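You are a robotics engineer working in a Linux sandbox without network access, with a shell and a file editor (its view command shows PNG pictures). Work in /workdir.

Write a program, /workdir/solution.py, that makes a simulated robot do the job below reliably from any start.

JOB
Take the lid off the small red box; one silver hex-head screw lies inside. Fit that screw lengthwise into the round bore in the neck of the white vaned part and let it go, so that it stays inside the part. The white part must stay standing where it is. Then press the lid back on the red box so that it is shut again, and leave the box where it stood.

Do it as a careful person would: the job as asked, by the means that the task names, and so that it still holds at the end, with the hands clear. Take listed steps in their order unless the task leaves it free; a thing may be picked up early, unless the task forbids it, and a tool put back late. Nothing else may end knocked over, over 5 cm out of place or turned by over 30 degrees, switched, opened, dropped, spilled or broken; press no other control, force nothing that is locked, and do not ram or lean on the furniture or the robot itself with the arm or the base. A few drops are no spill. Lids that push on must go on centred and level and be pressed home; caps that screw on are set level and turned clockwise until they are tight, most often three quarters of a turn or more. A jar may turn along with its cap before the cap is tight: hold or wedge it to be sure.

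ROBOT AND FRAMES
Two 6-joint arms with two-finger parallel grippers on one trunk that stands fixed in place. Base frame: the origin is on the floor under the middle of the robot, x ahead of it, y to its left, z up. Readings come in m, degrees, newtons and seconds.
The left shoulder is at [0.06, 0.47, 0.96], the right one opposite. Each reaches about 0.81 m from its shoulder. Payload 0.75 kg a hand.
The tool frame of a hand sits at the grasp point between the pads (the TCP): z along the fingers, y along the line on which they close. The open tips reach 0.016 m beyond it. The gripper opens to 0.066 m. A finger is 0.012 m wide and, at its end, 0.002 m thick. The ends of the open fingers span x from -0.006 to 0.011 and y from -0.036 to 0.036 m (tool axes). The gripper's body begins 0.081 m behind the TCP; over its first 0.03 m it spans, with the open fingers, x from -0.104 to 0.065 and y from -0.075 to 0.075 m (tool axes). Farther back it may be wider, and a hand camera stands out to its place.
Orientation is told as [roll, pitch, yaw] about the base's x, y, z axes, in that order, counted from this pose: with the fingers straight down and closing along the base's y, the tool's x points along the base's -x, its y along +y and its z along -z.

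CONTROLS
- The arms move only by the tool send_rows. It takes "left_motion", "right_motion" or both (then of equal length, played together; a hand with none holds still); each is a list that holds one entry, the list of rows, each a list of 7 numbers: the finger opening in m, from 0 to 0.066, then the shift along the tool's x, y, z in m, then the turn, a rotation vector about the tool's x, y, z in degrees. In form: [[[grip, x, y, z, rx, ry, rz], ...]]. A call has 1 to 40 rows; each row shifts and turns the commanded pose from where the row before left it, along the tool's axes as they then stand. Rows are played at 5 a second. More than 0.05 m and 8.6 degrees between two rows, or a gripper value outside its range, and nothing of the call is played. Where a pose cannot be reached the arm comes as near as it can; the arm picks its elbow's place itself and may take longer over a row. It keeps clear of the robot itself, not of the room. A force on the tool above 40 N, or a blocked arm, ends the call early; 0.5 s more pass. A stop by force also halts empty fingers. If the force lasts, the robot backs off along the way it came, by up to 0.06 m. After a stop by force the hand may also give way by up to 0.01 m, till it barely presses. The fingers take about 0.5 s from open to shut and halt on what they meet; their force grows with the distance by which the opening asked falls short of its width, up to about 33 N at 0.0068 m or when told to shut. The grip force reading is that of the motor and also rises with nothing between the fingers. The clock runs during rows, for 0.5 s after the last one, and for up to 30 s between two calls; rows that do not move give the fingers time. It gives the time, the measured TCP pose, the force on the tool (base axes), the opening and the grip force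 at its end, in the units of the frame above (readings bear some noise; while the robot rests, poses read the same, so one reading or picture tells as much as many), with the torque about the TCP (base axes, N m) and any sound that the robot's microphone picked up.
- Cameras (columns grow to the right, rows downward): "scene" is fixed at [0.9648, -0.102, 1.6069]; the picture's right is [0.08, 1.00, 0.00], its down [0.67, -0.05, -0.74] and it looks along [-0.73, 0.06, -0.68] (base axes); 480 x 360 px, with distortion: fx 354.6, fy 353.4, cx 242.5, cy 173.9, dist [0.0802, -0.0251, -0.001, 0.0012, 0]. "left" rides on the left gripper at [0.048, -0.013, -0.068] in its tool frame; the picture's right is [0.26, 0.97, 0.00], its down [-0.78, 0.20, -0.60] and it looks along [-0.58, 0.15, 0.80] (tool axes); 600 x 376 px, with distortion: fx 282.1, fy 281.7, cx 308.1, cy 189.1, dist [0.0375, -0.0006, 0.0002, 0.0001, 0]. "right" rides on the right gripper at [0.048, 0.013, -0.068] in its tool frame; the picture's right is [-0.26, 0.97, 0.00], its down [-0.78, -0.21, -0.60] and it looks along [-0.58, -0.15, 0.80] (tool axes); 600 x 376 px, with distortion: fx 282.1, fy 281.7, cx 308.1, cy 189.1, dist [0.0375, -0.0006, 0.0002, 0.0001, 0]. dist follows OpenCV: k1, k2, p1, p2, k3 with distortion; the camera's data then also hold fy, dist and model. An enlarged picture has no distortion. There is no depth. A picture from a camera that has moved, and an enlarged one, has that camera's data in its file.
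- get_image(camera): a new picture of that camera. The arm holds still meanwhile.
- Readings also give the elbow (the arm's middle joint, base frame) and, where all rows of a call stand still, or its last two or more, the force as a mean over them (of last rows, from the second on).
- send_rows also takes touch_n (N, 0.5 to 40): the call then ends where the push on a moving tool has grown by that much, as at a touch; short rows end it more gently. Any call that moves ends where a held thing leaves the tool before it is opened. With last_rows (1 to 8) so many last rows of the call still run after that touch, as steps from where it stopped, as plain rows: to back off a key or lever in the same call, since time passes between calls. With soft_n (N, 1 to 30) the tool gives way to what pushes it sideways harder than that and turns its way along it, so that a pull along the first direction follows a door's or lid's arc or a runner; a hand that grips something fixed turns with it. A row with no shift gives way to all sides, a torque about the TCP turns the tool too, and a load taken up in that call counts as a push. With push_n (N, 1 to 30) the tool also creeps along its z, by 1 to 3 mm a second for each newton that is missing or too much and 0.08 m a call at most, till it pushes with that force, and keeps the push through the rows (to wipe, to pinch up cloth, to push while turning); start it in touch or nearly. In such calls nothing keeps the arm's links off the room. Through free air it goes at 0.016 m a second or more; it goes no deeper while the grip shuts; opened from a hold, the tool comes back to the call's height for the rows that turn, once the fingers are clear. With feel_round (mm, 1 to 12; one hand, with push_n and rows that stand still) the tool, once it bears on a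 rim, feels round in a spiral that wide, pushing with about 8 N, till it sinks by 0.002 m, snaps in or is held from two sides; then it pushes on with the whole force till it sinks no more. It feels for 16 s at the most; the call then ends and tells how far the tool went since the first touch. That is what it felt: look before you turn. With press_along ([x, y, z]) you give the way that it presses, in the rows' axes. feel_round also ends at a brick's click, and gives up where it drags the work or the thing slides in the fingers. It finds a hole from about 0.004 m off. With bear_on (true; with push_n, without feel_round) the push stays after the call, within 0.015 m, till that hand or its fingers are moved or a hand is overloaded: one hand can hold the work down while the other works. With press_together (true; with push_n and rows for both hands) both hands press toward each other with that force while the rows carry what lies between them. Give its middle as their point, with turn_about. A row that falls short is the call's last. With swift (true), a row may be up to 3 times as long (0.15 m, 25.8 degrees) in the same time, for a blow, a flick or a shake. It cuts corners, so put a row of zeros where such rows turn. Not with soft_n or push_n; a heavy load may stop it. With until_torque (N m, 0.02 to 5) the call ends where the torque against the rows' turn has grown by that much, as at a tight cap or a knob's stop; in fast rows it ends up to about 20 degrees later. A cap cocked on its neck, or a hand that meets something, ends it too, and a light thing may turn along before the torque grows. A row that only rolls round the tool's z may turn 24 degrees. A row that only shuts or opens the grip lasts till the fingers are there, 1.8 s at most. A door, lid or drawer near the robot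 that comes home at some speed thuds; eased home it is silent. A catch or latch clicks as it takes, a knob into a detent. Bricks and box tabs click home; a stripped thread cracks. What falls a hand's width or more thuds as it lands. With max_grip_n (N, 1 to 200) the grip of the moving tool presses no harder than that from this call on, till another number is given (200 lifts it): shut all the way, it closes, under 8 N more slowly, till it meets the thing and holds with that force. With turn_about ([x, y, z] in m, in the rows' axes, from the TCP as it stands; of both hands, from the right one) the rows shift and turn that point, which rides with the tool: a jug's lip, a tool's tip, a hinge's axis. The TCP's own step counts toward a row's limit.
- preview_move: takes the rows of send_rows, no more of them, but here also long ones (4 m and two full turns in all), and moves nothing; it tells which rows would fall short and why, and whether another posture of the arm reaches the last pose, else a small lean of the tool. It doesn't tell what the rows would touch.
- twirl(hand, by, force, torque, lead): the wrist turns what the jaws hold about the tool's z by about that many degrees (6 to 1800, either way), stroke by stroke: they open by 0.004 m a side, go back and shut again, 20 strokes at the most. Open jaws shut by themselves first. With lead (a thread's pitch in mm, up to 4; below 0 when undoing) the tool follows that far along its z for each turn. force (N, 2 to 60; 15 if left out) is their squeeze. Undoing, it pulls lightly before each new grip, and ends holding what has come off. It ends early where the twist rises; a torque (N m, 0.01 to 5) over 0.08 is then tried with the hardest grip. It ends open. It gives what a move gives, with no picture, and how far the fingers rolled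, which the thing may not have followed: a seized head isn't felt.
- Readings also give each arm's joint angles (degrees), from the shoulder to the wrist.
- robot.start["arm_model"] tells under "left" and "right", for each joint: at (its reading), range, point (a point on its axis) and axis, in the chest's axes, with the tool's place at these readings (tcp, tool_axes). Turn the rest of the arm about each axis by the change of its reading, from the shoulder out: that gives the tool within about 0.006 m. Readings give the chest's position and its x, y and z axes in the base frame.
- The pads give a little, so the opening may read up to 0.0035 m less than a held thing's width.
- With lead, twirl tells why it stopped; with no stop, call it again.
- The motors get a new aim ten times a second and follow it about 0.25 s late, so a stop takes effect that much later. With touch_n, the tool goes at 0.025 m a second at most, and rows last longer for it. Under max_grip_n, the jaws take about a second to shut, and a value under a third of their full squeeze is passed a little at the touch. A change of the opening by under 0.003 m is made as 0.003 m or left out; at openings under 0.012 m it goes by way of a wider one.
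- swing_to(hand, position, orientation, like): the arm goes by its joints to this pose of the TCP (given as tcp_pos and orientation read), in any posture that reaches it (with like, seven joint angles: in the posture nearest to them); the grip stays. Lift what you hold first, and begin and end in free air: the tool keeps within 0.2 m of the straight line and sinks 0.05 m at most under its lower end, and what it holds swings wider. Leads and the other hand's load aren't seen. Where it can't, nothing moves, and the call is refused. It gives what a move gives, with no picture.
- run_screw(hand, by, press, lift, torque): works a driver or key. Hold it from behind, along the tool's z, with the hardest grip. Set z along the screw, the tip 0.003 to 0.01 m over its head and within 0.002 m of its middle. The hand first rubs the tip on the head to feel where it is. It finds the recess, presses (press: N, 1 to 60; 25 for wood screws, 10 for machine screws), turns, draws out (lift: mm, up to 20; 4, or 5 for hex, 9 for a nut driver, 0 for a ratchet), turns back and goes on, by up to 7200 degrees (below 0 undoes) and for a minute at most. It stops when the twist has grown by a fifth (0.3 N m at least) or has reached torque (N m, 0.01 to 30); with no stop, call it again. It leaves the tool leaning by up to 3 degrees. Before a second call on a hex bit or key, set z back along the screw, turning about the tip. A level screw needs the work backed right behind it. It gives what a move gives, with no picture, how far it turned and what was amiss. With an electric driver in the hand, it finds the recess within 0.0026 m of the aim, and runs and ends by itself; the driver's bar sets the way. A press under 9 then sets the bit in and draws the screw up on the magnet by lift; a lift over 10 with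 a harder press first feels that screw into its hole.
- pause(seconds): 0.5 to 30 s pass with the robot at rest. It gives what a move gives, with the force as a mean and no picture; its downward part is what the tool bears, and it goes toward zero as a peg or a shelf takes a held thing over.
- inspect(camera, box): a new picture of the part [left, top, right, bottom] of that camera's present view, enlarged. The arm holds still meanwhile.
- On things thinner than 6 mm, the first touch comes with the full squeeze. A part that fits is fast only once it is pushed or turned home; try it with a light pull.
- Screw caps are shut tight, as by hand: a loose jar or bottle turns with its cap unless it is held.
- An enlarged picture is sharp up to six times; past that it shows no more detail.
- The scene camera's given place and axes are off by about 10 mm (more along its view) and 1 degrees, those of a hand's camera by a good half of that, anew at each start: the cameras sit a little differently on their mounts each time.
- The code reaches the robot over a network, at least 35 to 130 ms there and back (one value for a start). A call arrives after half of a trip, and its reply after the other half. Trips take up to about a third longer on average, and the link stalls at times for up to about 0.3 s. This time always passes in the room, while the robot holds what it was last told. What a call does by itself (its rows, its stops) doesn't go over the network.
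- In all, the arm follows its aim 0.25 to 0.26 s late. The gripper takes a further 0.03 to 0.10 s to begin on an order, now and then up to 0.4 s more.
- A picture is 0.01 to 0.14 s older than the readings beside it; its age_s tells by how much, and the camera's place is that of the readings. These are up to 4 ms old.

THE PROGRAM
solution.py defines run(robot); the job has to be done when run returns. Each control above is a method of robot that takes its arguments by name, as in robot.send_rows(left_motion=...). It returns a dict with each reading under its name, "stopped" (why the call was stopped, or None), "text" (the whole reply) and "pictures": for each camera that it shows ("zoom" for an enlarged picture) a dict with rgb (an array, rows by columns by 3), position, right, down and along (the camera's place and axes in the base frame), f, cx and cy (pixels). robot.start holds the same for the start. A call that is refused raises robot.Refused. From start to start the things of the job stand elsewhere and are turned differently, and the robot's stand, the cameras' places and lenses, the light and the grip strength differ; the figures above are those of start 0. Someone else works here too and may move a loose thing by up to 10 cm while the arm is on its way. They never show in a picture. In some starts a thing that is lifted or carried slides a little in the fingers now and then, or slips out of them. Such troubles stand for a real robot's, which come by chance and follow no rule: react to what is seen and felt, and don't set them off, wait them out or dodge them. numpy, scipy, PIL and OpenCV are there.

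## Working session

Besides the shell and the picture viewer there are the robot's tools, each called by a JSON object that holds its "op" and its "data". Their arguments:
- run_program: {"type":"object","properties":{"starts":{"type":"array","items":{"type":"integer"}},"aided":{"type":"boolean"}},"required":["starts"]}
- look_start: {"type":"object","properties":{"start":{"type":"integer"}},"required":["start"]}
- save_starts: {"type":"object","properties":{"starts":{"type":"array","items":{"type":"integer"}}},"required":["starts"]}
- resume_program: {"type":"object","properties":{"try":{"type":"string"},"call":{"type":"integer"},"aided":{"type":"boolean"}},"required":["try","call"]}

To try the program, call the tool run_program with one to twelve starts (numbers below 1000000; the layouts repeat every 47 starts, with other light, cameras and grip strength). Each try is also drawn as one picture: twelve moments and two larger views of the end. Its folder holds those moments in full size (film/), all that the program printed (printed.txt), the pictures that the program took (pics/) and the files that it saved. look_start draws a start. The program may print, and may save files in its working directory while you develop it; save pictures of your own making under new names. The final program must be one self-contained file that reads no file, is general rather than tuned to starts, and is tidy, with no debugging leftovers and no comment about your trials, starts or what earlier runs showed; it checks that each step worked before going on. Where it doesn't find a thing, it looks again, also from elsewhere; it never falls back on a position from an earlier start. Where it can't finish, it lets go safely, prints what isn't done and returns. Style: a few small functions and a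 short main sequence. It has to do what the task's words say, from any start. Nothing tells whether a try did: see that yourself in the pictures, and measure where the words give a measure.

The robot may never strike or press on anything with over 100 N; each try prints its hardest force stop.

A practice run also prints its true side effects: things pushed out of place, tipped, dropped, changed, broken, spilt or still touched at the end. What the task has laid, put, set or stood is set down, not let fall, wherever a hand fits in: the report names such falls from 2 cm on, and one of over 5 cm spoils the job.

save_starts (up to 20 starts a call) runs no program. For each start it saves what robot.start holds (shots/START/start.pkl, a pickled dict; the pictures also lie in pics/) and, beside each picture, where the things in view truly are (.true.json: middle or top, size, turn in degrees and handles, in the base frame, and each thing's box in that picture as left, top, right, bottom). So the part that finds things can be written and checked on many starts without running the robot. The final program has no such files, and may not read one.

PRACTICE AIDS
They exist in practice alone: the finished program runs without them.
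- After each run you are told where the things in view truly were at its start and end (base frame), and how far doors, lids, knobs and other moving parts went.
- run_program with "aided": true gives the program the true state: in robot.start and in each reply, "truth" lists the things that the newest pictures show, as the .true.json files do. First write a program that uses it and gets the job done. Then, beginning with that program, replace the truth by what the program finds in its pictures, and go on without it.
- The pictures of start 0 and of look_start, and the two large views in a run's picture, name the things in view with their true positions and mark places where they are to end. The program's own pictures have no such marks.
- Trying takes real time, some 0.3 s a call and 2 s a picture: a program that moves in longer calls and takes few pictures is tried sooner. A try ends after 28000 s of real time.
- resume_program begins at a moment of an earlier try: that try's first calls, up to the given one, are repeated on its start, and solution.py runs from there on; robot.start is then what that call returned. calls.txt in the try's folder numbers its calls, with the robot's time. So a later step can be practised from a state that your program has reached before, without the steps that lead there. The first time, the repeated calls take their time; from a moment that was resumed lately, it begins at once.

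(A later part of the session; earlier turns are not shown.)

```bash
cd /workdir; cat dev/src/c_room.py dev/src/d_plan.py
```

```text
# ---------------------------------------------------------------- keeping clear

def shell(low, high, gap=0.012):
    """Points over the faces of a block."""
    axes = [np.linspace(a, b, int((b - a) / gap) + 2) for a, b in zip(low, high)]
    points = np.array(list(product(*axes)))
    return points[(np.isclose(points, low) | np.isclose(points, high)).any(1)]


def finger_points(width, sides=(1, -1)):
    z, knots = np.arange(0.016, -0.076, -0.005), [-0.075, -0.047, -0.03, -0.01, 0.016]
    xs = [np.interp(z, knots, v) for v in ([-0.02, -0.03, -0.021, -0.012, -0.003], [0.02, 0.03, 0.021, 0.014, 0.008])]
    ys = [np.interp(z, knots, v) + width / 2 for v in ([0.007, 0.006, 0.004, 0.002, 0], [0.027, 0.027, 0.022, 0.013, 0.002])]
    return np.vstack([np.c_[x, side * y, z] for x, y, side in product(xs, ys, sides)])


GRIPPER = np.vstack([shell([-0.02, -0.075, -0.098], [0.02, 0.075, -0.075]),
                     shell([-0.105, -0.025, -0.137], [-0.058, 0.025, -0.093]),
                     shell([0.042, -0.03, -0.092], [0.065, 0.03, -0.062]),
                     shell([-0.038, -0.033, -0.23], [0.033, 0.033, -0.09], 0.018)])


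FIXTURES = np.array([[[0.51, 0.12, 1.17], [9, 9, 9]],       # blocks of the room to keep out of: the scanner's leads,
                     [[0.57, 0.02, 1.05], [9, 9, 9]],       # the scanner,
                     [[0.42, -9, 0], [9, -0.40, 9]],        # the side wall of the booth,
                     [[-9, -9, 0], [0.2, 9, 0.83]]])        # and the robot's own stand
LID_BLOCK = np.array([LID[0], LID[1], HANDLE[2]])
POINTS = {"lid": shell(LID * [-1, -1, 0], LID, 0.02), None: np.zeros((0, 3)),
          "screw": shell([-HEAD / 2, -SCREW / 2, 0.002], [HEAD / 2, SCREW / 2, HEAD], 0.02)}
FOREARM = np.array([[radius * c, radius * s, along] for radius, (c, s, _), along in product([0.04], circle(1, 0, 8), np.arange(0, 0.25, 0.03))])


@cache
def tool_points(width):
    return np.vstack([finger_points(width), GRIPPER])


def body(hand, q, width=None):
    """Points over an arm from the forearm to the fingertips."""
    points, axes = hand.pivots(q)
    across = np.cross(axes[2], axes[3])
    forearm = frame(np.c_[axes[2], across, axes[3] * np.sign(axes[3] @ (points[2] - points[4]))], points[4])
    return np.vstack([apply(hand.fk(q), tool_points(hand.grip if width is None else width)), apply(forearm, FOREARM)])


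def outside(excess):
    """Signed distance from a solid, given how far each point lies beyond each of its faces."""
    return norm(np.maximum(excess, 0), axis=1) + np.minimum(excess.max(1), 0)


def from_block(points, pose, size):
    p = apply(inv(pose), points)
    return outside(np.c_[np.abs(p[:, :2]) - size[:2], p[:, 2] - size[2], -p[:, 2]]).min()


def from_part(points, mouth):
    """Clearance from the white part: a wide foot and a narrow neck."""
    return min(outside(np.c_[norm(points[:, :2] - mouth[:2], axis=1) - radius, points[:, 2] - mouth[2] + below]).min()
               for radius, below in ((0.05, 0.09), (NECK + 0.003, 0)))


class Cell:
    """The two hands, and what is known of the things on the bench."""

    def __init__(self, robot):
        self.robot, self.hands = robot, [Hand(name, robot.start, self.call) for name in ("left", "right")]
        self.box = self.lid = self.screw = self.mouth = self.home = self.free = self.tall = None
        self.shut, self.fitted, self.stirred, self.caution = True, False, False, 1
        self.brightest, self.dice = overview(robot.start["pictures"]["scene"]), np.random.default_rng(0)

    def call(self, control, **arguments):
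        """Use one of the robot's controls; keep the readings, and note when the lid is heard to pop or snap."""
        try:
            reply = getattr(self.robot, control)(**arguments)
        except self.robot.Refused as refusal:
            raise Trouble(refusal) from None
        for hand in self.hands:
            if f"{hand.name}_tcp_pos" in reply:
                hand.read(reply)
        for sound in re.findall(r"pop|snap", "".join(re.findall(r"heard:.*", reply["text"]))):
            self.shut = sound == "snap"
        return reply

    def glance(self):
        """Whether the scene camera shows something white round the white part where it has never shown any."""
        light = overview(self.call("get_image", camera="scene")["pictures"]["scene"])
        near = norm(BENCH[..., :2] - self.mouth[:2], axis=2) < 0.16
        fresh = near & (light > 1.4 * self.brightest + 10) & (light > 0.6 * np.percentile(self.brightest[near], 98))
        self.brightest = np.maximum(self.brightest, light)
        fresh.sum() > 3 and note("    glance", fresh.sum(), state()[-32:])  # dbg
        return fresh.sum() > 30

    def holding(self, thing):
        return next((hand for hand in self.hands if hand.thing == thing), None)

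    @property
    def covered(self):
        """Whether the lid is on the box, be it shut or loose."""
        return self.shut or (self.lid is None and self.holding("lid") is None)

    def nearest_first(self, pose):
        return sorted(self.hands, key=lambda hand: norm(hand.points[1] - pose[:3, 3]))

    def other(self, hand):
        return self.hands[hand is self.hands[0]]

    def beside(self, hand, q=None):
        """A function that gives the clearance of points from the other arm, as it stands or at a posture."""
        other = self.other(hand)
        tree = cKDTree(body(other, other.angles if q is None else q))
        return lambda points: tree.query(points, distance_upper_bound=0.06)[0].min() - 0.008

    def gap(self, points):
        """Clearance from the bench, the things that stand on it (but for the red ones) and what hangs over it."""
        above = points[:, 2] - PART_TOP
        gaps = [(points[:, 2] - TABLE).min() + 0.008] + [np.maximum(low - points, points - high).max(1).min() for low, high in FIXTURES]
        if self.tall is None:
            return min(*gaps, above.min())
        return min(*gaps, np.maximum(lookup(self.tall, points), above).min(), from_part(points, self.mouth))

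    def red_gap(self, points):
        blocks = (self.box, LID_BLOCK + BOX[2] * Z if self.covered else BOX), (self.lid, LID_BLOCK)
        return min([from_block(points, pose, size) for pose, size in blocks if pose is not None], default=1)

    def room_for(self, points, margin, part_margin):
        """Whether the bench is bare under these points."""
        return lookup(self.free, points).min() > margin and from_part(points, self.mouth) > part_margin

    def posture(self, hand, pose, width, margin=0.015, tips=True, beside=None):
        """Joint angles for a pose, if it is in reach with a bent wrist and clear of things; else None."""
        margin *= self.caution
        q = hand.posture(pose) if hand.reaches(pose) and self.gap(apply(pose, GRIPPER[::3])) > margin else None
        if q is None or abs(q[4]) < 0.25:
            return None
        points = body(hand, q, width)
        points = points if tips else points[norm(points - pose[:3, 3], axis=1) > 0.045]
        return q if min(self.gap(points), (beside or self.beside(hand))(points)) > margin else None


def home(hand):
    return frame(DOWN, (0.27, 0.36 * hand.side, 1.12))


def route(start, goal, free, dice, low, high):
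    """Postures that lead from start to goal in straight, free pieces; sought at random between low and high."""
    clear = lambda a, b: all(map(free, joint_steps(a, b, 0.07)))
    nearest = lambda ways, q: min(ways, key=lambda way: norm(way[-1] - q))
    trees, out, back = ([[start]], [[goal]]), [start], [goal]
    for attempt in range(800):
        if out and clear(out[-1], back[-1]):
            way, postures = out + back[::-1], [start]
            while len(way) > 1:
                way = way[next(i for i in range(len(way) - 1, 0, -1) if i == 1 or clear(way[0], way[i])):]
                postures.append(way[0])
            return postures[1:]
        side, lure, out = attempt % 2, dice.uniform(low, high), None
        way = nearest(trees[side], lure)
        q = way[-1] + (lure - way[-1]) * min(1, dice.uniform(0.2, 0.9) / norm(lure - way[-1]))
        if clear(way[-1], q):
            trees[side].append(way + [q])
            out, back = (nearest(tree, q) for tree in trees)
    return None


def way_to(cell, hand, goal):
    """The postures by which a hand gets to a posture without meeting anything; None if there are none."""
    if goal is None:
        return None
    beside = cell.beside(hand)

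    def gap(q):
        points = np.vstack([body(hand, q), apply(hand.fk(q), hand.load)])
        return min(cell.gap(points), cell.red_gap(points), beside(points))

    ends = [(hand.angles, gap(hand.angles)), (goal, max(gap(goal), 0.004))]
    free = lambda q: gap(q) > min(0.026, *(room - 0.003 + 0.025 * norm(q - end) for end, room in ends))
    span = np.array([hand.angles, goal, hand.posture(home(hand))])
    return route(hand.angles, goal, free, cell.dice, np.maximum(span.min(0) - 0.35, hand.limits[:, 0] + 0.15),
                 np.minimum(span.max(0) + 0.25, hand.limits[:, 1] - 0.15))


def follow(cell, hand, way):
    """Swing along a way; low beside the white part go by short stages, and see after each that it has not been moved."""
    path = [q for a, b in zip([hand.angles] + way, way) for q in joint_steps(a, b, 0.12)]
    while path:
        start, count = apply(hand.pose, GRIPPER), 1
        for q in path[1:]:
            points = np.vstack([body(hand, q), apply(hand.fk(q), hand.load)])
            low, step = points[points[:, 2] < PART_TOP + 0.025], apply(hand.fk(q), GRIPPER) - start
            if cell.mouth is not None and len(low) and step[:, 2].min() < 0.01 and norm(step, axis=1).max() > 0.045 and from_part(low, cell.mouth) < 0.11:
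                break
            count += 1
        hand.swing(path[:count])
        path = path[count:]
        if path and cell.glance():
            cell.stirred = True
            raise Trouble("something has moved beside the white part")


def travel(cell, hand, pose):
    way = way_to(cell, hand, hand.posture(pose))
    if way is None:
        raise Trouble(f"the {hand.name} hand has no clear way")
    len(way) > 1 and note("    route", hand.name, len(way))  # dbg
    follow(cell, hand, way)


def park(cell, hand):
    hand.error = hand.usual_error
    if distance(hand.pose, home(hand)) > 0.04:
        travel(cell, hand, home(hand))
    hand.jaws(hand.grip if hand.thing else OPEN)


def view_pose(hand, rotation, target, length, laden=False):
    """The pose from which the camera sees a target at this distance: between the open fingers, or past a load."""
    ray = turn(X, 15 * hand.side) @ turn(Y, -14) @ Z if laden else turn(Y, -21) @ Z
    return frame(rotation, target - rotation @ (hand.camera[:3, 3] * [1, laden, 1] + length * ray))


def outlooks(cell, hand, target, lengths, height=TABLE):
    """Clear postures that keep the hand above a height and show a target, each with the camera's place."""
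    found = []
    for azimuth, lean, roll in product((-30, 0, 30), (0, 20, 40, 55), (-50, 0, 50, -130, 130)):
        for length in lengths:
            pose = view_pose(hand, pointing(hand.azimuth(target) + azimuth, lean, roll), target, length, bool(hand.thing))
            if hand.reaches(pose) and apply(pose, np.vstack([TIP, GRIPPER]))[:, 2].min() > height + 0.03:
                q = cell.posture(hand, pose, hand.grip, 0.03)
                if q is not None and cell.red_gap(body(hand, q)) > 0.03:
                    found.append((q, (pose @ hand.camera)[:3, 3]))
                    break
    return found

# ---------------------------------------------------------------- choosing poses

def first(items):
    return next((item for item in items if item is not None), None)


def planned(cell, plan, complaint):
    """What plan() finds once the empty hands are parked, if need be with narrower margins."""
    for hand in sorted(cell.hands, key=lambda hand: -hand.pose[2, 3]):
        if hand.thing is None:
            park(cell, hand)
    if cell.stirred:
        find_part(cell, first(hand for hand in cell.hands if hand.thing is None), overhead(cell.mouth))
    for cell.caution in (1, 0.6, 0.3):
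        found = plan()
        cell.caution < 1 and note("    caution", cell.caution, complaint)  # dbg
        cell.caution = 1
        if found is not None:
            return found
    raise Trouble(complaint)


def lid_on(box):
    return shifted(box, BOX[2] * Z)


def handle_grips(cell, hands, *lids):
    """The hands, with grips in the lid's frame, that can pinch its handle at all these poses; the most upright first."""
    for lean, hand, roll in product((0, 12, -12, 24, -24, 34, -34), hands, (0, 180)):
        rotation = pointing(0, lean, roll)
        grip = tip_at(rotation, 0.0135 * Z + 0.008 * rotation[:, 2])
        if all(handle_posture(cell, hand, lid, grip) is not None for lid in lids):
            yield hand, grip


def carrier(cell, *lids):
    return first(handle_grips(cell, cell.nearest_first(lids[0]), *lids))


def handle_posture(cell, hand, lid, grip):
    """The posture for a grip on the handle, if the lid can also be looked at from just behind it."""
    pose = lid @ grip
    if cell.posture(hand, view_pose(hand, pose[:3, :3], lid[:3, 3] + 0.01 * Z * np.sign(TABLE + 0.02 - lid[2, 3]), 0.17), OPEN) is None:
        return None
    return cell.posture(hand, pose, OPEN, tips=False)


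def wall_push(cell, hand, box, beside):
    """A pose in the box's frame that sets the lower fingertip on an end wall under the lid, and the wall's inward normal."""
    for (lean, roll), skew, end, side in product(((70, 90), (66, 68), (62, 45)), (0, 15, -15, 28, -28), (1, -1), (1, -1)):
        rotation, inward = pointing(-90 * end + skew, lean, side * roll), -end * Y
        lower_finger = -np.sign(rotation[2, 1]) * NARROW / 2 * rotation[:, 1]
        push = tip_at(rotation, -inward * (BOX[1] + 0.003) + 0.04 * Z - lower_finger)
        poses = [box @ shifted(push, -0.012 * inward), view_pose(hand, (box @ push)[:3, :3], apply(box, 0.035 * Z), 0.22), box @ push]
        if hand.reaches(poses[2], 0.56) and all(cell.posture(hand, pose, width, 0.014, False, beside) is not None
                                                 for pose, width in zip(poses, (NARROW, OPEN, NARROW))):
            return push, inward
    return None


def wall_gap(points):
    """How far points in the box's frame keep inside its walls."""
    low = points[points[:, 2] < BOX[2] + 0.002]
    return (BOX[:2] - WALL - np.abs(low[:, :2])).min()


def screw_grips(screw, box):
    """Ways to pinch a lying screw near its tip, as tool poses in its frame; the best first."""
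    ways = []
    for along, lean, roll in product((-0.015, -0.008), (0, 8, -8, 16, -16, 24, -24), (0, 180)):
        centred = 0 if box is None else np.degrees(np.arctan(apply(inv(screw) @ box, along * Y)[0] / 0.05))
        for side in np.linspace(centred, 0, int(abs(centred) / 4) + 1):
            rotation = turn(Y, side) @ pointing(90, lean, roll)
            grip = tip_at(rotation, along * Y + (0.0085 + 0.002 * abs(side) / 20) * Z + 0.0075 * rotation[:, 2])
            gap = 1 if box is None else wall_gap(apply(inv(box) @ screw @ grip, finger_points(PINCH)))
            if gap > -0.005:
                ways.append((min(gap, 0.002) - 0.3 * along - 0.00002 * abs(lean - 8), grip))
    return [grip for _, grip in sorted(ways, key=lambda way: -way[0])]


def insertion(cell, hand, grip):
    """A tool pose, counted from the mouth, that holds a screw so gripped head first in the bore; else None."""
    at = lambda pose: shifted(pose, cell.mouth)
    for depth, tilt, skew in product((0.028, 0.02, 0.012), (0, 8, 16), (20, -20, 40, -40, 0, 60, -60, 80, -80)):
        upright = frame(turn(X, tilt - 90), (SCREW / 2 - depth) * Z) @ shifted(grip, -HEAD / 2 * Z)
        heading = np.degrees(np.arctan2(upright[1, 2], upright[0, 2]))
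        pose = frame(turn(Z, hand.azimuth(cell.mouth) + skew - heading)) @ upright
        poses = [at(shifted(pose, (depth + 0.015) * Z)), mouth_view(hand, pose, cell.mouth)]
        if (pose[2, 2] < 0.01 and all(map(hand.reaches, poses)) and cell.posture(hand, at(pose), NARROW, 0.005) is not None
                and all(cell.posture(hand, p, PINCH) is not None for p in poses)):
            return pose
    return None


def mouth_view(hand, pose, mouth):
    """The pose, turned like the given one or tipped down from it, from which the mouth is looked at."""
    across = np.cross(Z, pose[:3, 2])
    rotation = turn(across / norm(across), max(lean_of(pose) - (68 if pose[2, 0] > 0 else 35), 0)) @ pose[:3, :3]
    return view_pose(hand, rotation, mouth, 0.18, True)


def screw_plan(cell, screw, box, onward=True):
    """A hand and a grip with which it can take the screw and, if so asked, put it into the bore; else None."""
    for grip, hand in product(screw_grips(screw, box), cell.nearest_first(screw)):
        pose = screw @ grip
        target = screw[:3, 3] if box is None else apply(box, 0.035 * Z)
        poses = [backed(pose, 0.06), view_pose(hand, pose[:3, :3], target, 0.17)]
        if (all(map(hand.reaches, poses)) and cell.posture(hand, pose, PINCH, 0.012, tips=False) is not None
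                and all(cell.posture(hand, p, OPEN) is not None for p in poses)
                and (box is not None or cell.red_gap(apply(pose, tool_points(PINCH))) > 0.002)
                and (not onward or insertion(cell, hand, grip) is not None)):
            return hand, grip
    return None


def shutting_plan(cell):
    """A hand and a grip that bring the lid from the bench onto the box, and the lid's pose as that grip counts it."""
    lid = aligned(cell.lid, cell.box)
    return first((hand, grip, pose) for hand, grip in handle_grips(cell, cell.nearest_first(cell.box), lid_on(cell.box))
                 for pose in (lid, lid @ frame(turn(Z, 180))) if handle_posture(cell, hand, pose, grip) is not None)


def can_go_on(cell, lifter, grip, box):
    """Whether, with the box at this pose, the lid can be held and laid aside, and the screw be brought to the bore."""
    return (cell.posture(lifter, lid_on(box) @ grip, OPEN, tips=False) is not None
            and first(bare_spots(cell, lifter, grip, box, 0.03 * cell.caution, 0.18 / cell.caution)) is not None
            and all(screw_plan(cell, box @ frame(position=(x, 0.012, FLOOR)), box) for x in (-0.012, 0.012)))


def opening_plan(cell, box):
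    """For the box at this pose: the hand that takes the handle, its grip, and the other hand's push on the wall."""
    for lifter, grip in handle_grips(cell, cell.nearest_first(box), lid_on(box)):
        if lean_of(grip) > 13 / cell.caution:
            break
        holder = cell.other(lifter)
        push = wall_push(cell, holder, box, cell.beside(holder, lifter.posture(lid_on(box) @ grip)))
        if push and all(can_go_on(cell, lifter, grip, box @ frame(position=shove * push[1])) for shove in (0, 0.018)):
            return lifter, grip, *push
    return None


def places_round(pose, gap, yaws):
    """Poses on the bench, in the order of how far they are shifted and turned from this one."""
    shifts = np.arange(-0.24, 0.241, gap)
    moves = sorted(product(shifts, shifts, yaws), key=lambda move: np.hypot(*move[:2]) + abs(move[2]) / 700)
    return (standing(pose[0, 3] + dx, pose[1, 3] + dy, yaw_of(pose) + yaw) for dx, dy, yaw in moves)


def can_carry(cell, place):
    """Whether one hand can carry the box straight to a place, over bare bench."""
    return (all(cell.room_for(apply(pose, POINTS["lid"]), 0.004, 0.008) for pose in steps(cell.box, place, 0.03, 30)[::-1])
            and carrier(cell, lid_on(place), lid_on(cell.box)))


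def working_place(cell):
    """The nearest place to which the box can be carried so that both hands can work on it."""
    places = places_round(cell.box, 0.03, (0, 20, -20, 40, -40, 60, -60, 80, -80))
    return first(place for place in places if can_carry(cell, place) and opening_plan(cell, place))


def bare_spots(cell, hand, grip, box, margin, within):
    """Places so near the box, and by a margin off the white part, on which this hand can lay what it holds."""
    for spot in places_round(box, 0.02, (0, 30, -30, 60, -60, 90, -90)):
        points = apply(spot, POINTS[hand.thing or "lid"])
        if (distance(spot, box) < within and hand.reaches(backed(spot @ grip, 0.07))
                and cell.room_for(points, 0.008 * cell.caution, margin) and from_block(points, box, BOX) > 0.01 + 0.02 * cell.caution
                and (cell.lid is None or from_block(points, cell.lid, LID_BLOCK) > 0.01)
                and from_block(apply(spot @ grip, finger_points(OPEN)), box, BOX) > 0.01 + 0.012 * cell.caution):
            q = handle_posture(cell, hand, spot, grip)
            if q is not None and from_part(body(hand, q), cell.mouth) > margin:
                yield spot


def resting_places(cell, hand):
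    """Where to lay what a hand holds; first the places from which a hand can best go on with it."""
    box = aligned(cell.box, hand.pose @ hand.hold)
    onward = list(handle_grips(cell, cell.nearest_first(box), lid_on(box)))
    for margin, within in (0.11, 0.2), (0.06, 0.2), (0.015, 0.2), (0.015, 1):
        spots = list(islice(bare_spots(cell, hand, inv(hand.hold), box, margin, within), 300))
        if hand.thing == "lid":
            yield from (spot for (taker, grip), spot in product(onward, spots) if handle_posture(cell, taker, spot, grip) is not None)
        else:
            yield from (spot for spot in spots if screw_plan(cell, spot, None))
    yield from spots
```

```bash
cd /workdir; cat dev/src/e_look.py; cat dev/build.sh dev/show.sh dev/sum.py
```

```text
# ---------------------------------------------------------------- looking for things

SWEEPS = ((0, 0.06), (0, 0.0), (15, 0.03))    # lean of the hand, and where a row of views begins


def views_from(cell, hand, postures):
    """A view from each of these postures to which there is a way."""
    for posture in postures:
        way = way_to(cell, hand, posture)
        if way:
            follow(cell, hand, way)
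            yield hand.look()


def sweep(cell, hand, lean, start):
    """Views of the bench from a row of places above it."""
    places = [(0.28, y * hand.side, 1.09) for y in start + 0.13 * np.arange(3)]
    views = list(views_from(cell, hand, [hand.posture(frame(pointing(0, lean), place)) for place in places]))
    park(cell, hand)
    return views


def spread_out(choices, count):
    """So many of the outlooks, as unlike each other as can be."""
    chosen = sorted(choices, key=lambda choice: norm(choice[0][[3, 5]]))[:1]
    while chosen and len(chosen) < min(count, len(choices)):
        chosen.append(max(choices, key=lambda c: min(norm((c[0] - d[0]) * [2, 2, 2, 1, 1, 0.5]) for d in chosen)))
    return [posture for posture, _ in chosen]


def calibrate_arms(cell, box):
    """Find the errors of the joint readings from views of the box; gives the box's pose and the views."""
    sightings = []
    for hand in cell.hands:
        choices = outlooks(cell, hand, apply(box, 0.03 * Z), (0.22, 0.26, 0.3, 0.35, 0.4), PART_TOP)
        for view in views_from(cell, hand, spread_out(choices, 5)):
            found = recognise(view, SHUT_BOX, box)
            sightings += [(view, found[2])] if found else []
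        park(cell, hand)
    if min(sum(view.hand is hand for view, _ in sightings) for hand in cell.hands) < 2:
        raise Trouble("a hand does not get a good sight of the box")
    box, errors, miss = fit_red(sightings, SHUT_BOX, box)
    note("calibrated", len(sightings), round(miss, 2), *[np.degrees(e) for e in errors.values()])  # dbg
    if miss > 5:
        raise Trouble("the views of the box disagree")
    for hand in cell.hands:
        hand.error = hand.usual_error = errors[hand]
    return box, [view for view, _ in sightings]


def survey(cell):
    """Find the box and the white part, calibrate cameras and arms, and map the bench."""
    views, box, cell.mouth = [], None, None
    for hand in cell.hands:
        hand.settle(hand.posture(home(hand)))
    for row in SWEEPS:
        for hand in cell.hands:
            views += sweep(cell, hand, *row)
            calibrate_camera(hand, [view for view in views if view.hand is hand])
        if box is None:
            seen = max(filter(None, (recognise(view, SHUT_BOX) for view in views)), key=lambda found: len(found[2]), default=None)
            box, more = calibrate_arms(cell, seen[0]) if seen else (None, [])
        mouth = None if box is None else first(find_mouth(view, box[:3, 3], 0.45) for view in views[::-1])
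        if mouth is not None:
            cell.box, cell.mouth = box, np.r_[mouth[:2], PART_TOP]
            cell.free, cell.tall = map_bench(views + more, box, mouth)
            return
    raise Trouble("the red box and the white part were not both found")


def search(cell, hand, target, spot, height=PART_TOP, cost=None):
    """What spot() finds in a view: first from outlooks on the target, then from all over the bench."""
    choices, hand.error = outlooks(cell, hand, target, (0.2, 0.25, 0.3, 0.36), height), hand.usual_error
    postures = ([min(choices, key=cost)[0]] if cost and choices else []) + spread_out(choices, 3)
    found = first(map(spot, views_from(cell, hand, postures)))
    if found is not None:
        return found
    park(cell, hand)
    lookers = [h for h in cell.hands if h.pose[2, 3] > PART_TOP]
    return first(spot(view) for row in SWEEPS for looker in lookers for view in sweep(cell, looker, *row))


def in_the_way(cell, hand, name=None):
    """The bodies that may hide a thing from this hand's camera."""
    other, red = cell.other(hand), {"box": (cell.box, OPEN_BOX), "lid": (cell.lid, LOOSE_LID)}
    bodies = [apply(other.pose, points) for points in (finger_points(other.width, [1]), finger_points(other.width, [-1]), GRIPPER)]
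    bodies += [apply(pose, np.vstack(shape)) for key, (pose, shape) in red.items() if name not in (None, key) and pose is not None]
    return bodies + [apply(hand.pose, hand.load)]


def find_part(cell, hand, cost):
    """Look where the white part stands now; gives whether that is elsewhere than before."""
    cell.stirred = False
    mouth = search(cell, hand, cell.mouth, lambda view: find_mouth(view, cell.mouth, 0.14, in_the_way(cell, view.hand)), cost=cost)
    if mouth is None:
        raise Trouble("the white part is not to be seen")
    moved = norm((mouth - cell.mouth)[:2]) > 0.022
    if moved:
        cell.mouth = np.r_[mouth[:2], PART_TOP]
        cell.glance()
    return moved


def check_part(cell, hand, pose, within=0.12):
    """Before a hand takes up a pose near the white part, see that the part still stands where it did."""
    near = hand.posture(pose)
    cost = lambda choice: norm((choice[0] - near) * [2, 2, 2, 1, 1, 0.5]) + 3 * norm((choice[1] - cell.mouth)[:2])
    if near is not None and from_part(body(hand, near), cell.mouth) < within and find_part(cell, hand, cost):
        raise Trouble("the white part has been moved")


def locate(cell, hand, name, rotation, length=0.17):
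    """Go close to the box or the lid, turned as the hand will work, and see just where it is from there."""
    known, shape = getattr(cell, name), LOOSE_LID if name == "lid" else SHUT_BOX if cell.covered else OPEN_BOX
    target, hand.error = apply(known, 0.01 * Z if name == "lid" else 0.035 * Z), hand.usual_error
    spot = lambda view: recognise(view, shape, known, in_the_way(cell, view.hand, name))
    travel(cell, hand, view_pose(hand, rotation, target, length))
    close = spot(hand.look())
    found = close or search(cell, hand, target, spot)
    if found is None:
        raise Trouble(f"the {name} is not to be seen")
    pose = aligned(found[0], known)
    twist = yaw_of(inv(known) @ pose)
    setattr(cell, name, pose)
    note("  located", name, hand.name, (found[0] - known)[:2, 3] * 1e3, round(twist, 1), np.degrees(found[1] - hand.usual_error), off_truth(name, found[0]))  # dbg
    if not close or distance(found[0], known) > 0.035 or abs(twist) > 20:
        raise Trouble(f"the {name} is not where it was")
    hand.error = found[1]


def screw_on_bench(cell, view):
    places = view.onto(np.argwhere(np.ones_like(view.valid))[:, ::-1], TABLE)
    bare = (lookup(cell.free, places) > 0.004) & (norm(places - view.pose[:3, 3], axis=1) < 0.5)
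    part = cell.mouth + np.vstack([circle(0.055, -0.16), circle(0.055, -0.085), circle(NECK + 0.005, 0)])
    mask = bare.reshape(view.valid.shape) & view.clear(in_the_way(cell, view.hand, "screw") + [part])
    return find_screw(view, TABLE, mask, mask & (cv2.dilate(redness(view)[1], np.ones((9, 9))) == 0))


def spot_screw(cell, view):
    """The screw's pose if this view shows it, in the open box or on the bench."""
    found = recognise(view, OPEN_BOX, cell.box, in_the_way(cell, view.hand, "box"))
    if found:
        box, view.hand.error = found[:2]
        inside = [view.covered(apply(box, slab(*BOX[:2] - WALL, 0.003, heights)), 0) for heights in ([BOX[2]], [FLOOR, HEAD])]
        screw = find_screw(view, TABLE + FLOOR, inside[0] & inside[1] & view.clear(), view.clear())
        if screw is not None:
            cell.box = box
            return screw
    view.hand.error = view.hand.usual_error
    return screw_on_bench(cell, view)


def overhead(target):
    """A cost that prefers the outlooks straight above a target."""
    return lambda choice: norm((choice[1] - target) * [1, 1, 0.3])


def oblique(target, dice):
    """A cost that prefers the outlooks that see a target from the side, and not always the same one."""
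    return lambda choice: norm((choice[1] - target) * [1, 1, 2.5]) * dice.uniform(1, 1.2)


def see_mouth(cell, hand, pose):
    """A close view of the bore's mouth, from behind a pose for putting the screw in, and the mouth's place in it."""
    travel(cell, hand, mouth_view(hand, pose, cell.mouth))
    view = hand.look()
    return view, find_mouth(view, cell.mouth, 0.03, in_the_way(cell, hand))
cd /workdir
if [ "$1" = final ]; then cat dev/src/[a-s]_*.py | grep -v '# dbg$' > solution.py; else cat dev/src/[a-s]_*.py dev/debug.py $2 > solution.py; fi
python3 -c "import ast;ast.parse(open('solution.py').read())"; wc -l solution.py
# usage: show.sh RUN START [pattern to drop]
grep -v "streak\|  head \| mouth\|route${3:+\|$3}" /workdir/runs/$1_start$2/log.txt | sed 's/\.0\b//g; s/  */ /g' | cut -c1-${W:-170}
import glob,re,sys,numpy as np
for f in sorted(glob.glob(f'/workdir/runs/{sys.argv[1]}_*/log.txt'),key=lambda f:int(re.search(r'start(\d+)',f)[1])):
    L=open(f).read().splitlines(); s=int(re.search(r'start(\d+)',f)[1]); B=lambda l:np.array(re.search(r'B~?\((\S+) (\S+) (\S+)',l).groups(),float)
    rounds=[]
    for l in L:
        if 'pry from' in l: rounds.append([B(l)])
        elif re.search(r'\d+ +(pry|drawn|drawing)',l) and rounds: rounds[-1].append(B(l))
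    n=lambda p:sum(bool(re.search(p,l)) for l in L)
    pr=' '.join('%d:%.0f/%.0f'%(len(r)-3,max(np.linalg.norm((b-rounds[0][0])[:2]) for b in r),np.linalg.norm((r[-1]-r[-2])[:2])) for r in rounds)
    print(s,s%47,'pry',pr,'press',n(' pressed'),'carry',n(' carry'),'glance',[int(l.split()[2]) for l in L if ' glance' in l and int(l.split()[2])>15],'nomouth',n('no mouth'),'caution',n('caution'),'held',[re.search(r'held lid (\[.*?\])',l)[1].replace(' ',',').replace(',,',',') for l in L if 'held lid' in l],'trouble',n(r'^\w+: '))
```

```bash
cd /workdir; cat dev/src/f_job.py
```

```text
# ---------------------------------------------------------------- taking and laying down

def pinch(hand, thing, grip, widths):
    hand.relax()
    hand.jaws(0)
    note("  gripped", thing, hand.width, state())  # dbg
    if not widths[0] < hand.width < widths[1]:
        raise Trouble(f"the fingers missed the {thing}")
    hand.thing, hand.hold = thing, inv(grip)


def let_go(hand, width=OPEN):
    hand.relax()
    hand.thing = None
    hand.jaws(width)
    hand.move(backed(hand.pose, 0.06))


def lid_pose(cell, name):
    return cell.lid if name == "lid" else lid_on(cell.box)


def take_handle(cell, hand, name, grip):
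    """Pinch the lid's handle by its ends, on the box or on the bench."""
    goal = lambda: lid_pose(cell, name) @ grip
    check_part(cell, hand, goal())
    locate(cell, hand, name, goal()[:3, :3])
    hand.move(backed(goal(), 0.03), trim=1)
    hand.move(goal(), 0.008, trim=2)
    pinch(hand, "lid", grip, 2 * HANDLE[1] + np.array([-0.005, 0.005]))
    cell.home, cell.lid = cell.box if cell.home is None else cell.home, None


def lay_down(cell, hand):
    """Lay what a hand holds on a bare place of the bench."""
    grip = inv(hand.hold)
    ways = lambda: ((spot, way_to(cell, hand, hand.posture(backed(spot @ grip, 0.07)))) for spot in islice(resting_places(cell, hand), 16))
    spot, way = planned(cell, lambda: first(pair for pair in ways() if pair[1]), f"there is no bare place for the {hand.thing}")
    follow(cell, hand, way)
    hand.move(backed(spot @ grip, 0.02))
    hand.move(shifted(spot @ grip, -0.003 * Z), 0.006)
    note("  laid", hand.thing, (spot - cell.box)[:2, 3] * 1e3, state())  # dbg
    setattr(cell, hand.thing, spot)
    let_go(hand, OPEN if hand.thing == "lid" else NARROW)


def move_lid(cell, name):
    """Take the loose lid off the box or off the bench, and lay it in a handy place."""
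    hand, grip = planned(cell, lambda: carrier(cell, lid_pose(cell, name)), "no hand reaches the lid")
    take_handle(cell, hand, name, grip)
    hand.move(shifted(hand.pose, 0.025 * Z), 0.005)
    park(cell, hand)
    lay_down(cell, hand)


def carry_box(cell, place):
    """Carry the shut box by its handle, just above the bench, to a new place."""
    hand, grip = planned(cell, lambda: carrier(cell, lid_on(cell.box), lid_on(place)), "no hand can carry the box")
    note("carry", hand.name, (place - cell.box)[:2, 3] * 1e3, round(yaw_of(inv(cell.box) @ place)))  # dbg
    take_handle(cell, hand, "box", grip)
    hand.move(shifted(hand.pose, 0.005 * Z), 0.005)
    hand.move(shifted(lid_on(place) @ grip, 0.005 * Z), 0.012)
    hand.move(lid_on(place) @ grip, 0.005, trim=1)
    if not cell.shut:
        raise Trouble("the lid came off while the box was carried")
    cell.box = place
    let_go(hand)


# ---------------------------------------------------------------- opening the box

STROKES = ((5, 0, 4), (8, 0, 4), (9, 0, 4), (9, 0, 3), (9, 14, 0), (9, -28, 0), (9, 14, 0), (9, 0, -12), (9, 0, 12))    # N, mm aside, mm up


def pry(cell, holder, push, inward):
    """Press a fingertip on the box's wall and work it up under the lid's rim, then draw it back."""
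    holder.move(shifted(push, -0.012 * inward), trim=1)
    holder.move(push, 0.005, trim=1)
    note("  pry from", state())  # dbg
    along = (holder.aim[:3, :3].T @ inward).tolist()
    for force, aside, up in STROKES:
        shift = (aside * np.cross(Z, inward) + up * Z) / 1000
        holder.play([holder.ik(shifted(holder.aim, share * shift), holder.q) for share in (0.5, 1)], push_n=force, press_along=along)
        shoved = (holder.pose - push)[:3, 3] @ inward
        note("  pry", force, aside, up, (holder.pose - push)[:3, 3] @ np.array([inward, np.cross(Z, inward), Z]).T * 1e3, state()[:64])  # dbg
        if not cell.shut or cell.holding("lid") is None or shoved > 0.03:
            break
    holder.aim = holder.fk(holder.q + holder.pushing(force * inward, apply(holder.pose, TIP)))
    note("  drawing back", state()[:64])  # dbg
    raised = shifted(holder.pose, 0.008 * Z * (not cell.shut))
    for back in (0.003, shoved + 0.012):
        holder.move(shifted(raised, -back * inward), 0.01)
    note("  drawn back", state()[:64])  # dbg
    holder.settle(holder.q)
    return shoved


def pop_lid(cell):
    """One hand holds the lid up by its handle while the other pries at the box's end wall."""
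    complaint = "the two hands cannot both reach the box"
    place = planned(cell, lambda: cell.box if opening_plan(cell, cell.box) else working_place(cell), complaint)
    if place is not cell.box:
        carry_box(cell, place)
    lifter, grip, push, inward = planned(cell, lambda: opening_plan(cell, cell.box), complaint)
    holder = cell.other(lifter)
    note("plan", lifter.name, np.degrees(holder.posture(cell.box @ push)), round(lean_of(push)), round(lean_of(grip)))  # dbg
    take_handle(cell, lifter, "box", grip)
    check_part(cell, holder, cell.box @ push)
    locate(cell, holder, "box", (cell.box @ push)[:3, :3], 0.22)
    box, held_at, inward = cell.box, lifter.pose, cell.box[:3, :3] @ inward
    holder.jaws(NARROW)
    lifter.move(shifted(lifter.pose, 0.003 * Z))
    for lower in (0.003, 0, 0.007):
        moved = (lifter.pose - held_at)[:3, 3]
        cell.box = shifted(box, moved * [1, 1, 0])
        shoved = pry(cell, holder, shifted(box @ push, moved - lower * Z), inward)
        if lifter.thing is None:
            raise Trouble("the handle slipped from the fingers")
        lifter.settle(lifter.command)
        note("  settled", (lifter.pose - held_at)[:3, 3] * 1e3, state()[:64])  # dbg
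        if not cell.shut:
            cell.box = shifted(cell.box, max(shoved - 0.005, 0) * inward)
            lifter.move(backed(lifter.pose, 0.025), 0.005)
            note("  lifted", state())  # dbg
            return
    raise Trouble("the lid did not come off")


def find_lid(cell):
    """Look for the lid after it has slipped from the fingers; one that lies loose on the box is lifted off."""
    spot = lambda view: recognise(view, LOOSE_LID, None, in_the_way(cell, view.hand, "lid"))
    found = search(cell, cell.nearest_first(cell.box)[0], cell.box[:3, 3], spot)
    if found:
        cell.lid = found[0]
        note("  found lid", off_truth("lid", cell.lid))  # dbg
        return
    move_lid(cell, "box")


# ---------------------------------------------------------------- the screw

def look_for_screw(cell):
    """The screw's pose: in the box, or on the bench as seen from close above it."""
    for _ in range(3):
        near = cell.box if cell.screw is None else cell.screw
        looker, target = cell.nearest_first(near)[0], apply(near, 0.02 * Z)
        park(cell, cell.other(looker))
        cell.screw = search(cell, looker, target, partial(spot_screw, cell), TABLE + 0.08, overhead(target))
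        if cell.screw is None:
            break
        if distance(cell.screw, near) < 0.04 or cell.screw[2, 3] > TABLE:
            return cell.screw
    raise Trouble("the screw is not to be seen")


def take_screw(cell):
    """Find the screw and pick it up by its shank."""
    screw = look_for_screw(cell)
    box = cell.box if screw[2, 3] > TABLE else None
    note("screw", box is not None, (inv(cell.box) @ screw)[:2, 3] * 1e3, round(yaw_of(inv(cell.box) @ screw), 1), state())  # dbg
    hand, grip = planned(cell, lambda: screw_plan(cell, screw, box) or screw_plan(cell, screw, box, False), "no hand reaches the screw")
    check_part(cell, hand, screw @ grip)
    if box is None:
        travel(cell, hand, view_pose(hand, (screw @ grip)[:3, :3], screw[:3, 3], 0.17))
        closer = screw_on_bench(cell, hand.look())
        if closer is not None and distance(closer, screw) < 0.02 and abs(yaw_of(inv(screw) @ closer)) < 25:
            screw = closer
    else:
        locate(cell, hand, "box", (screw @ grip)[:3, :3])
        screw = cell.box @ inv(box) @ screw
    goal = screw @ grip
    hand.jaws(PINCH)
    hand.move(backed(goal, 0.05), trim=2)
    hand.move(goal, 0.006, trim=2)
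    note("  at screw", hand.name, grip[1, 3], round(grip[1, 2], 2), (hand.pose - goal)[:3, 3] * 1e3, state())  # dbg
    pinch(hand, "screw", grip, (0.005, 0.013))
    cell.screw = None
    hand.move(shifted(hand.pose, 0.06 * Z), 0.01)
    return hand


def drop_screw(cell, hand):
    """Lower the screw that a hand holds into the bore, and let it go."""
    try:
        pose = planned(cell, lambda: insertion(cell, hand, inv(hand.hold)), "this hand does not reach the bore")
    except Trouble:
        park(cell, hand)
        lay_down(cell, hand)
        raise
    check_part(cell, hand, mouth_view(hand, pose, cell.mouth), 1)
    mouth = see_mouth(cell, hand, pose)[1]
    if mouth is None:
        raise Trouble("the bore is not to be seen")
    goal = shifted(pose, mouth)
    above_rim = lambda pose, gap: shifted(pose, max(mouth[2] + gap - apply(pose, hand.load)[:, 2].min(), 0) * Z)
    hand.move(above_rim(hand.pose, 0.02))
    hand.move(above_rim(goal, 0.012), trim=2)
    note("  over bore", state())  # dbg
    hand.move(goal, 0.006, trim=1)
    miss = (hand.pose - goal)[:3, 3]
    note("  in bore", hand.width, miss * 1e3, state())  # dbg
    if hand.thing is None or norm(miss[:2]) > 0.008 or miss[2] > 0.005:
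        raise Trouble("the screw did not enter the bore")
    hand.relax()
    for width in (NARROW, 0) * 6:
        if hand.thing:
            hand.jaws(width)
            note("  released", hand.width, state())  # dbg
    if hand.thing:
        raise Trouble("the screw does not leave the fingers")
    hand.move(shifted(hand.pose, 0.03 * Z))
    hand.jaws(OPEN)
    view, mouth = see_mouth(cell, hand, pose)
    if mouth is not None and not mouth_is_clear(view, mouth):
        raise Trouble("the screw has not gone down the bore")
    cell.fitted = True


# ---------------------------------------------------------------- shutting the box

def fetch_lid(cell):
    """See just where the box is, then take the lid from the bench with the same hand."""
    if cell.lid is None:
        find_lid(cell)
    try:
        hand, grip, cell.lid = planned(cell, lambda: shutting_plan(cell), "no hand reaches both the lid and the box")
    except Trouble:
        move_lid(cell, "lid")
        raise
    note("shutting", hand.name, round(lean_of(grip)))  # dbg
    check_part(cell, hand, lid_on(cell.box) @ grip)
    locate(cell, hand, "box", (cell.box @ grip)[:3, :3])
    error_at_box = hand.error
    take_handle(cell, hand, "lid", grip)
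    hand.move(backed(hand.pose, 0.018), 0.008)
    hand.error = error_at_box
    return hand


def see_held_lid(cell, hand):
    """See how the lid sits in the fingers, from where it hides the box behind it."""
    goal = lid_on(cell.box) @ inv(hand.hold)
    ray = apply(goal, hand.camera[:3, 3]) - lid_on(cell.box)[:3, 3]
    travel(cell, hand, shifted(goal, 0.045 * ray / norm(ray)))
    hand.hold = fit_held_lid(hand.look(), hand.hold)


def press_on(cell, hand, goal):
    """Set the lid on the rim and press, ever harder, till it snaps."""
    hand.move(shifted(goal, 0.007 * Z), 0.008, trim=1)
    hand.move(shifted(goal, -0.003 * Z), 0.004)
    rest = hand.q
    note("  landed", (hand.pose - goal)[:3, 3] * 1e3, state()[:66])  # dbg
    for force in (6, 10, 14):
        if not cell.shut:
            hand.play([rest + hand.pushing(-force * Z, goal[:3, 3])] * 2)
    note("  pressed", force, (hand.pose - goal)[:3, 3] * 1e3, state()[:66])  # dbg


def snap_on(cell, hand):
    """Press the lid on; where it does not snap, the other hand's camera tells how far off the middle it lies."""
    see_held_lid(cell, hand)
    looker, target = cell.other(hand), apply(cell.box, 0.03 * Z)
    spot = lambda view: fit_lid_on_rim(view, cell.box, in_the_way(cell, view.hand, "box"))
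    for _ in range(6):
        press_on(cell, hand, lid_on(cell.box) @ inv(hand.hold))
        if cell.shut:
            return let_go(hand)
        hand.relax()
        offset = search(cell, looker, target, spot, TABLE + 0.08, oblique(target, cell.dice))
        if offset is None:
            break
        cell.box = levelled(hand.pose @ hand.hold @ inv(offset))
        hand.move(shifted(hand.pose, 0.006 * Z), 0.006)
    raise Trouble("the lid did not snap on")


# ---------------------------------------------------------------- the job

def take_lid_off(cell):
    if cell.shut:
        pop_lid(cell)
    if cell.holding("lid"):
        lay_down(cell, cell.holding("lid"))
    if cell.lid is None:
        find_lid(cell)


def fit_screw(cell):
    if not cell.fitted:
        drop_screw(cell, cell.holding("screw") or take_screw(cell))


def put_lid_on(cell):
    if cell.holding("screw"):
        lay_down(cell, cell.holding("screw"))
    if not cell.shut:
        snap_on(cell, cell.holding("lid") or fetch_lid(cell))


def put_box_back(cell):
    put_lid_on(cell)
    for _ in range(3 * (cell.home is not None)):
        hand, grip = planned(cell, lambda: carrier(cell, lid_on(cell.box)), "no hand reaches the box")
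        locate(cell, hand, "box", (cell.box @ grip)[:3, :3])
        goal = aligned(cell.home, cell.box)
        if distance(cell.box, goal) < 0.01 and abs(yaw_of(inv(cell.box) @ goal)) < 6:
            return
        places = lambda: places_round(goal, 0.012, (0, 12, -12))
        carry_box(cell, planned(cell, lambda: first(filter(partial(can_carry, cell), places())), "no hand can carry the box"))


def clear_hands(cell):
    """Free the hands and draw them clear; the shut box is set down, a loose lid is laid aside, the screw is kept."""
    for hand in sorted(cell.hands, key=lambda hand: bool(hand.thing)):
        hand.settle(hand.q)
        if hand.thing == "lid" and cell.shut:
            hand.move(shifted(hand.pose, (TABLE + BOX[2] - (hand.pose @ hand.hold)[2, 3]) * Z), 0.004)
            let_go(hand)
        elif hand.thing and hand.pose[2, 3] < PART_TOP + 0.05:
            hand.move(shifted(hand.pose, 0.03 * Z), 0.008)
        elif hand.pose[2, 3] < TABLE + 0.08:
            let_go(hand, min(hand.width + 0.006, OPEN))
        hand.error = hand.usual_error
        if hand.thing == "lid":
            lay_down(cell, hand)
        park(cell, hand)


def persist(cell, step, attempts=7):
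    """Try a step till it works; gives whether it did."""
    for _ in range(attempts):
        try:
            step(cell)
            note("done", step.__name__, state())  # dbg
            return True
        except Trouble as trouble:
            print(f"{step.__name__}: {trouble}")
            note("    ", state())  # dbg
        if step is not clear_hands:
            persist(cell, clear_hands, 3)
    print("Not done:", step.__name__)
    return False


def run(robot):
    robot = watch(robot)  # dbg
    cell = Cell(robot)
    if persist(cell, survey):
        if persist(cell, take_lid_off):
            persist(cell, fit_screw)
        if persist(cell, put_lid_on):
            persist(cell, put_box_back)
    persist(cell, clear_hands, 3)
```

```bash
cd /workdir; sed -n 1,45p dev/src/b_see.py; cat dev/debug.py
```

```text
# ---------------------------------------------------------------- the red box and its lid

def slab(half_x, half_y, radius, heights):
    """The corners of an upright block with rounded vertical edges."""
    angles = np.linspace(0, np.pi / 2, 4)
    corner = np.c_[half_x + radius * (np.cos(angles) - 1), half_y + radius * (np.sin(angles) - 1)]
    return np.array([[sx * x, sy * y, z] for (x, y), sx, sy, z in product(corner, (1, -1), (1, -1), heights)])


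OPEN_BOX = [np.vstack([slab(*BOX[:2] - inset, 0.008 - inset, [z]) for inset, z in
                       ((0.0011, 0.0015), (0, 0.009), (0, BOX[2] - 0.0022), (0.0022, BOX[2]))])]
LOOSE_LID = [slab(*LID[:2], 0.0016, (0, LID[2])), slab(*HANDLE[:2], 0.002, (LID[2], HANDLE[2] - 0.0005))]
SHUT_BOX = OPEN_BOX + [part + BOX[2] * Z for part in LOOSE_LID]


def redness(view):
    """How red each pixel is once the colour cast is taken out, and the mask of the red ones."""
    rgb = cv2.GaussianBlur(view.rgb, (0, 0), 0.7)
    plain = rgb[(rgb.max(2) < 1.7 * rgb.min(2)) & (rgb[..., 1] > 25)]
    if len(plain) > 500:
        rgb = rgb / np.median(plain / plain[:, 1:2], axis=0)
    red = rgb[..., 0] - rgb[..., 1]
    mask = (red > 0.36 * rgb[..., 0]) & (red > 14) & (rgb[..., 0] > 1.15 * rgb[..., 2])
    return red, cv2.morphologyEx(mask.astype(np.uint8), cv2.MORPH_OPEN, np.ones((3, 3), np.uint8))


def red_patches(view, hidden=()):
    """Each sizeable red patch: its convex hull, and those points of its outline that are true edges."""
    (red, mask), clear, patches = redness(view), view.clear(hidden), []
    for contour in cv2.findContours(mask * clear, cv2.RETR_EXTERNAL, cv2.CHAIN_APPROX_NONE)[0]:
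        if cv2.contourArea(contour) < 400:
            continue
        hull, pixels = cv2.convexHull(contour), contour[:, 0].astype(float)
        normals = -normals_of(np.roll(pixels, -3, 0) - np.roll(pixels, 3, 0))
        probes = pixels[:, None] + normals[:, None] * np.arange(-3, 3.1, 0.25)[:, None]
        levels = sample(red, probes)
        inside = np.clip((levels - levels[:, -1:]) / (levels[:, :1] - levels[:, -1:] + 1e-6), 0, 1).mean(1)
        edge = pixels + normals * (6.25 * inside - 2.58)[:, None]
        dent = np.array([cv2.pointPolygonTest(hull, tuple(p), True) for p in pixels])
        good = (levels[:, 0] - levels[:, -1] > 14) & (sample(clear, probes[:, -1], 0) > 0) & (dent < 2)
        if good.sum() > 30:
            patches.append((hull[:, 0], edge[good][::1 + good.sum() // 150]))
    return patches



import time, pickle
np.set_printoptions(precision=1, suppress=True, linewidth=220)
class Watch:
    def __init__(s, robot):
        s.robot, s.start, s.Refused, s.truth, s.t, s.n, s.pics = robot, robot.start, robot.Refused, {}, 0, 0, []
        s.states = {}; s.take(robot.start)
    def take(s, r):
        s.t = r.get("time_s", s.t)
        for k in s.truth: s.truth[k]["old"] = "~"
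        for t in r.get("truth", []) or []: s.truth[t["name"]] = dict(t, old="")
        for l in r["text"].splitlines():
            if not l.startswith(("left_", "right_", "chest", "time_s", "truth", "arm_model")) and s.n and "picture" not in l and "joints allow" not in l and "so far" not in l and l != "taken": print("   TEXT", s.n, l[:260])
    def __getattr__(s, k):
        def f(**a):
            before = cell_state(); r = getattr(s.robot, k)(**a); s.n += 1; s.take(r); s.states[s.n] = dict(before, call=k, truth={k: dict(v) for k, v in s.truth.items()}); return r
        return f
def watch(robot):
    global W
    W = Watch(robot); return W
import builtins
LOG = []
def print(*a): LOG.append(" ".join(map(str, a)))
def note(*a): print("%3d" % W.n, *a)
_init = Cell.__init__
def _keep(self, robot):
    global CELL_; _init(self, robot); CELL_ = self
Cell.__init__ = _keep
def cell_state():
    c = CELL_
    return dict(box=c.box, lid=c.lid, mouth=c.mouth, shut=c.shut, home=c.home, hands=[dict(q=h.q, error=h.error, usual_error=h.usual_error, camera=h.camera, thing=h.thing, hold=h.hold, width=h.width, grip=h.grip) for h in c.hands])
def state():
    out = []
    for k, n in (("parts box", "B"), ("parts box lid", "L"), ("boxed bolt", "S"), ("calibration master", "W")):
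        t = W.truth.get(k)
        if t: out.append("%s%s(%.1f %.1f %.1f y%d t%d)" % (n, t["old"], *(np.array(t["centre"]) * 1e3), t["yaw"], t["tilt"]))
    return " ".join(out)
def off_truth(name, pose):
    t = W.truth.get({"box": "parts box", "lid": "parts box lid"}[name])
    return t and ("off", (pose[:2, 3] - t["centre"][:2]) * 1e3)
def snapshot(cell, hand=None):
    if W.truth: W.get_image(camera=hand.name if hand else "scene")
_look = Hand.look
def _logged(self):
    p = self.call("get_image", camera=self.name)["pictures"][self.name]
    W.pics.append(dict(n=W.n, hand=self.name, pic=p, q=self.q, width=self.width, error=self.error, usual=self.usual_error, camera=self.camera, truth={k: dict(v) for k, v in W.truth.items()}))
    return View(p, self)
Hand.look = _logged
_run = run
def run(robot):
    t = time.process_time()
    try: _run(robot)
    finally:
        print("cpu", round(time.process_time() - t), "sim", W.t, "calls", W.n)
        pickle.dump((dict(robot.start), W.pics), open("looks.pkl", "wb"))
        pickle.dump((W.states, CELL_.free, CELL_.tall), open("states.pkl", "wb"))
        open("log.txt", "w").write("\n".join(LOG) + "\n")
        builtins.print("\n".join(l[:110] for l in LOG if not l.lstrip()[:1].isdigit() and "TEXT" not in l), "|", state())
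def true_offset(box):
    b, l = W.truth.get("parts box"), W.truth.get("parts box lid")
    return b and l and ("true", (box[:3, :3].T @ (np.array(l["centre"]) - b["centre"]))[:2] * 1e3, l["yaw"] - b["yaw"], l["tilt"])
```

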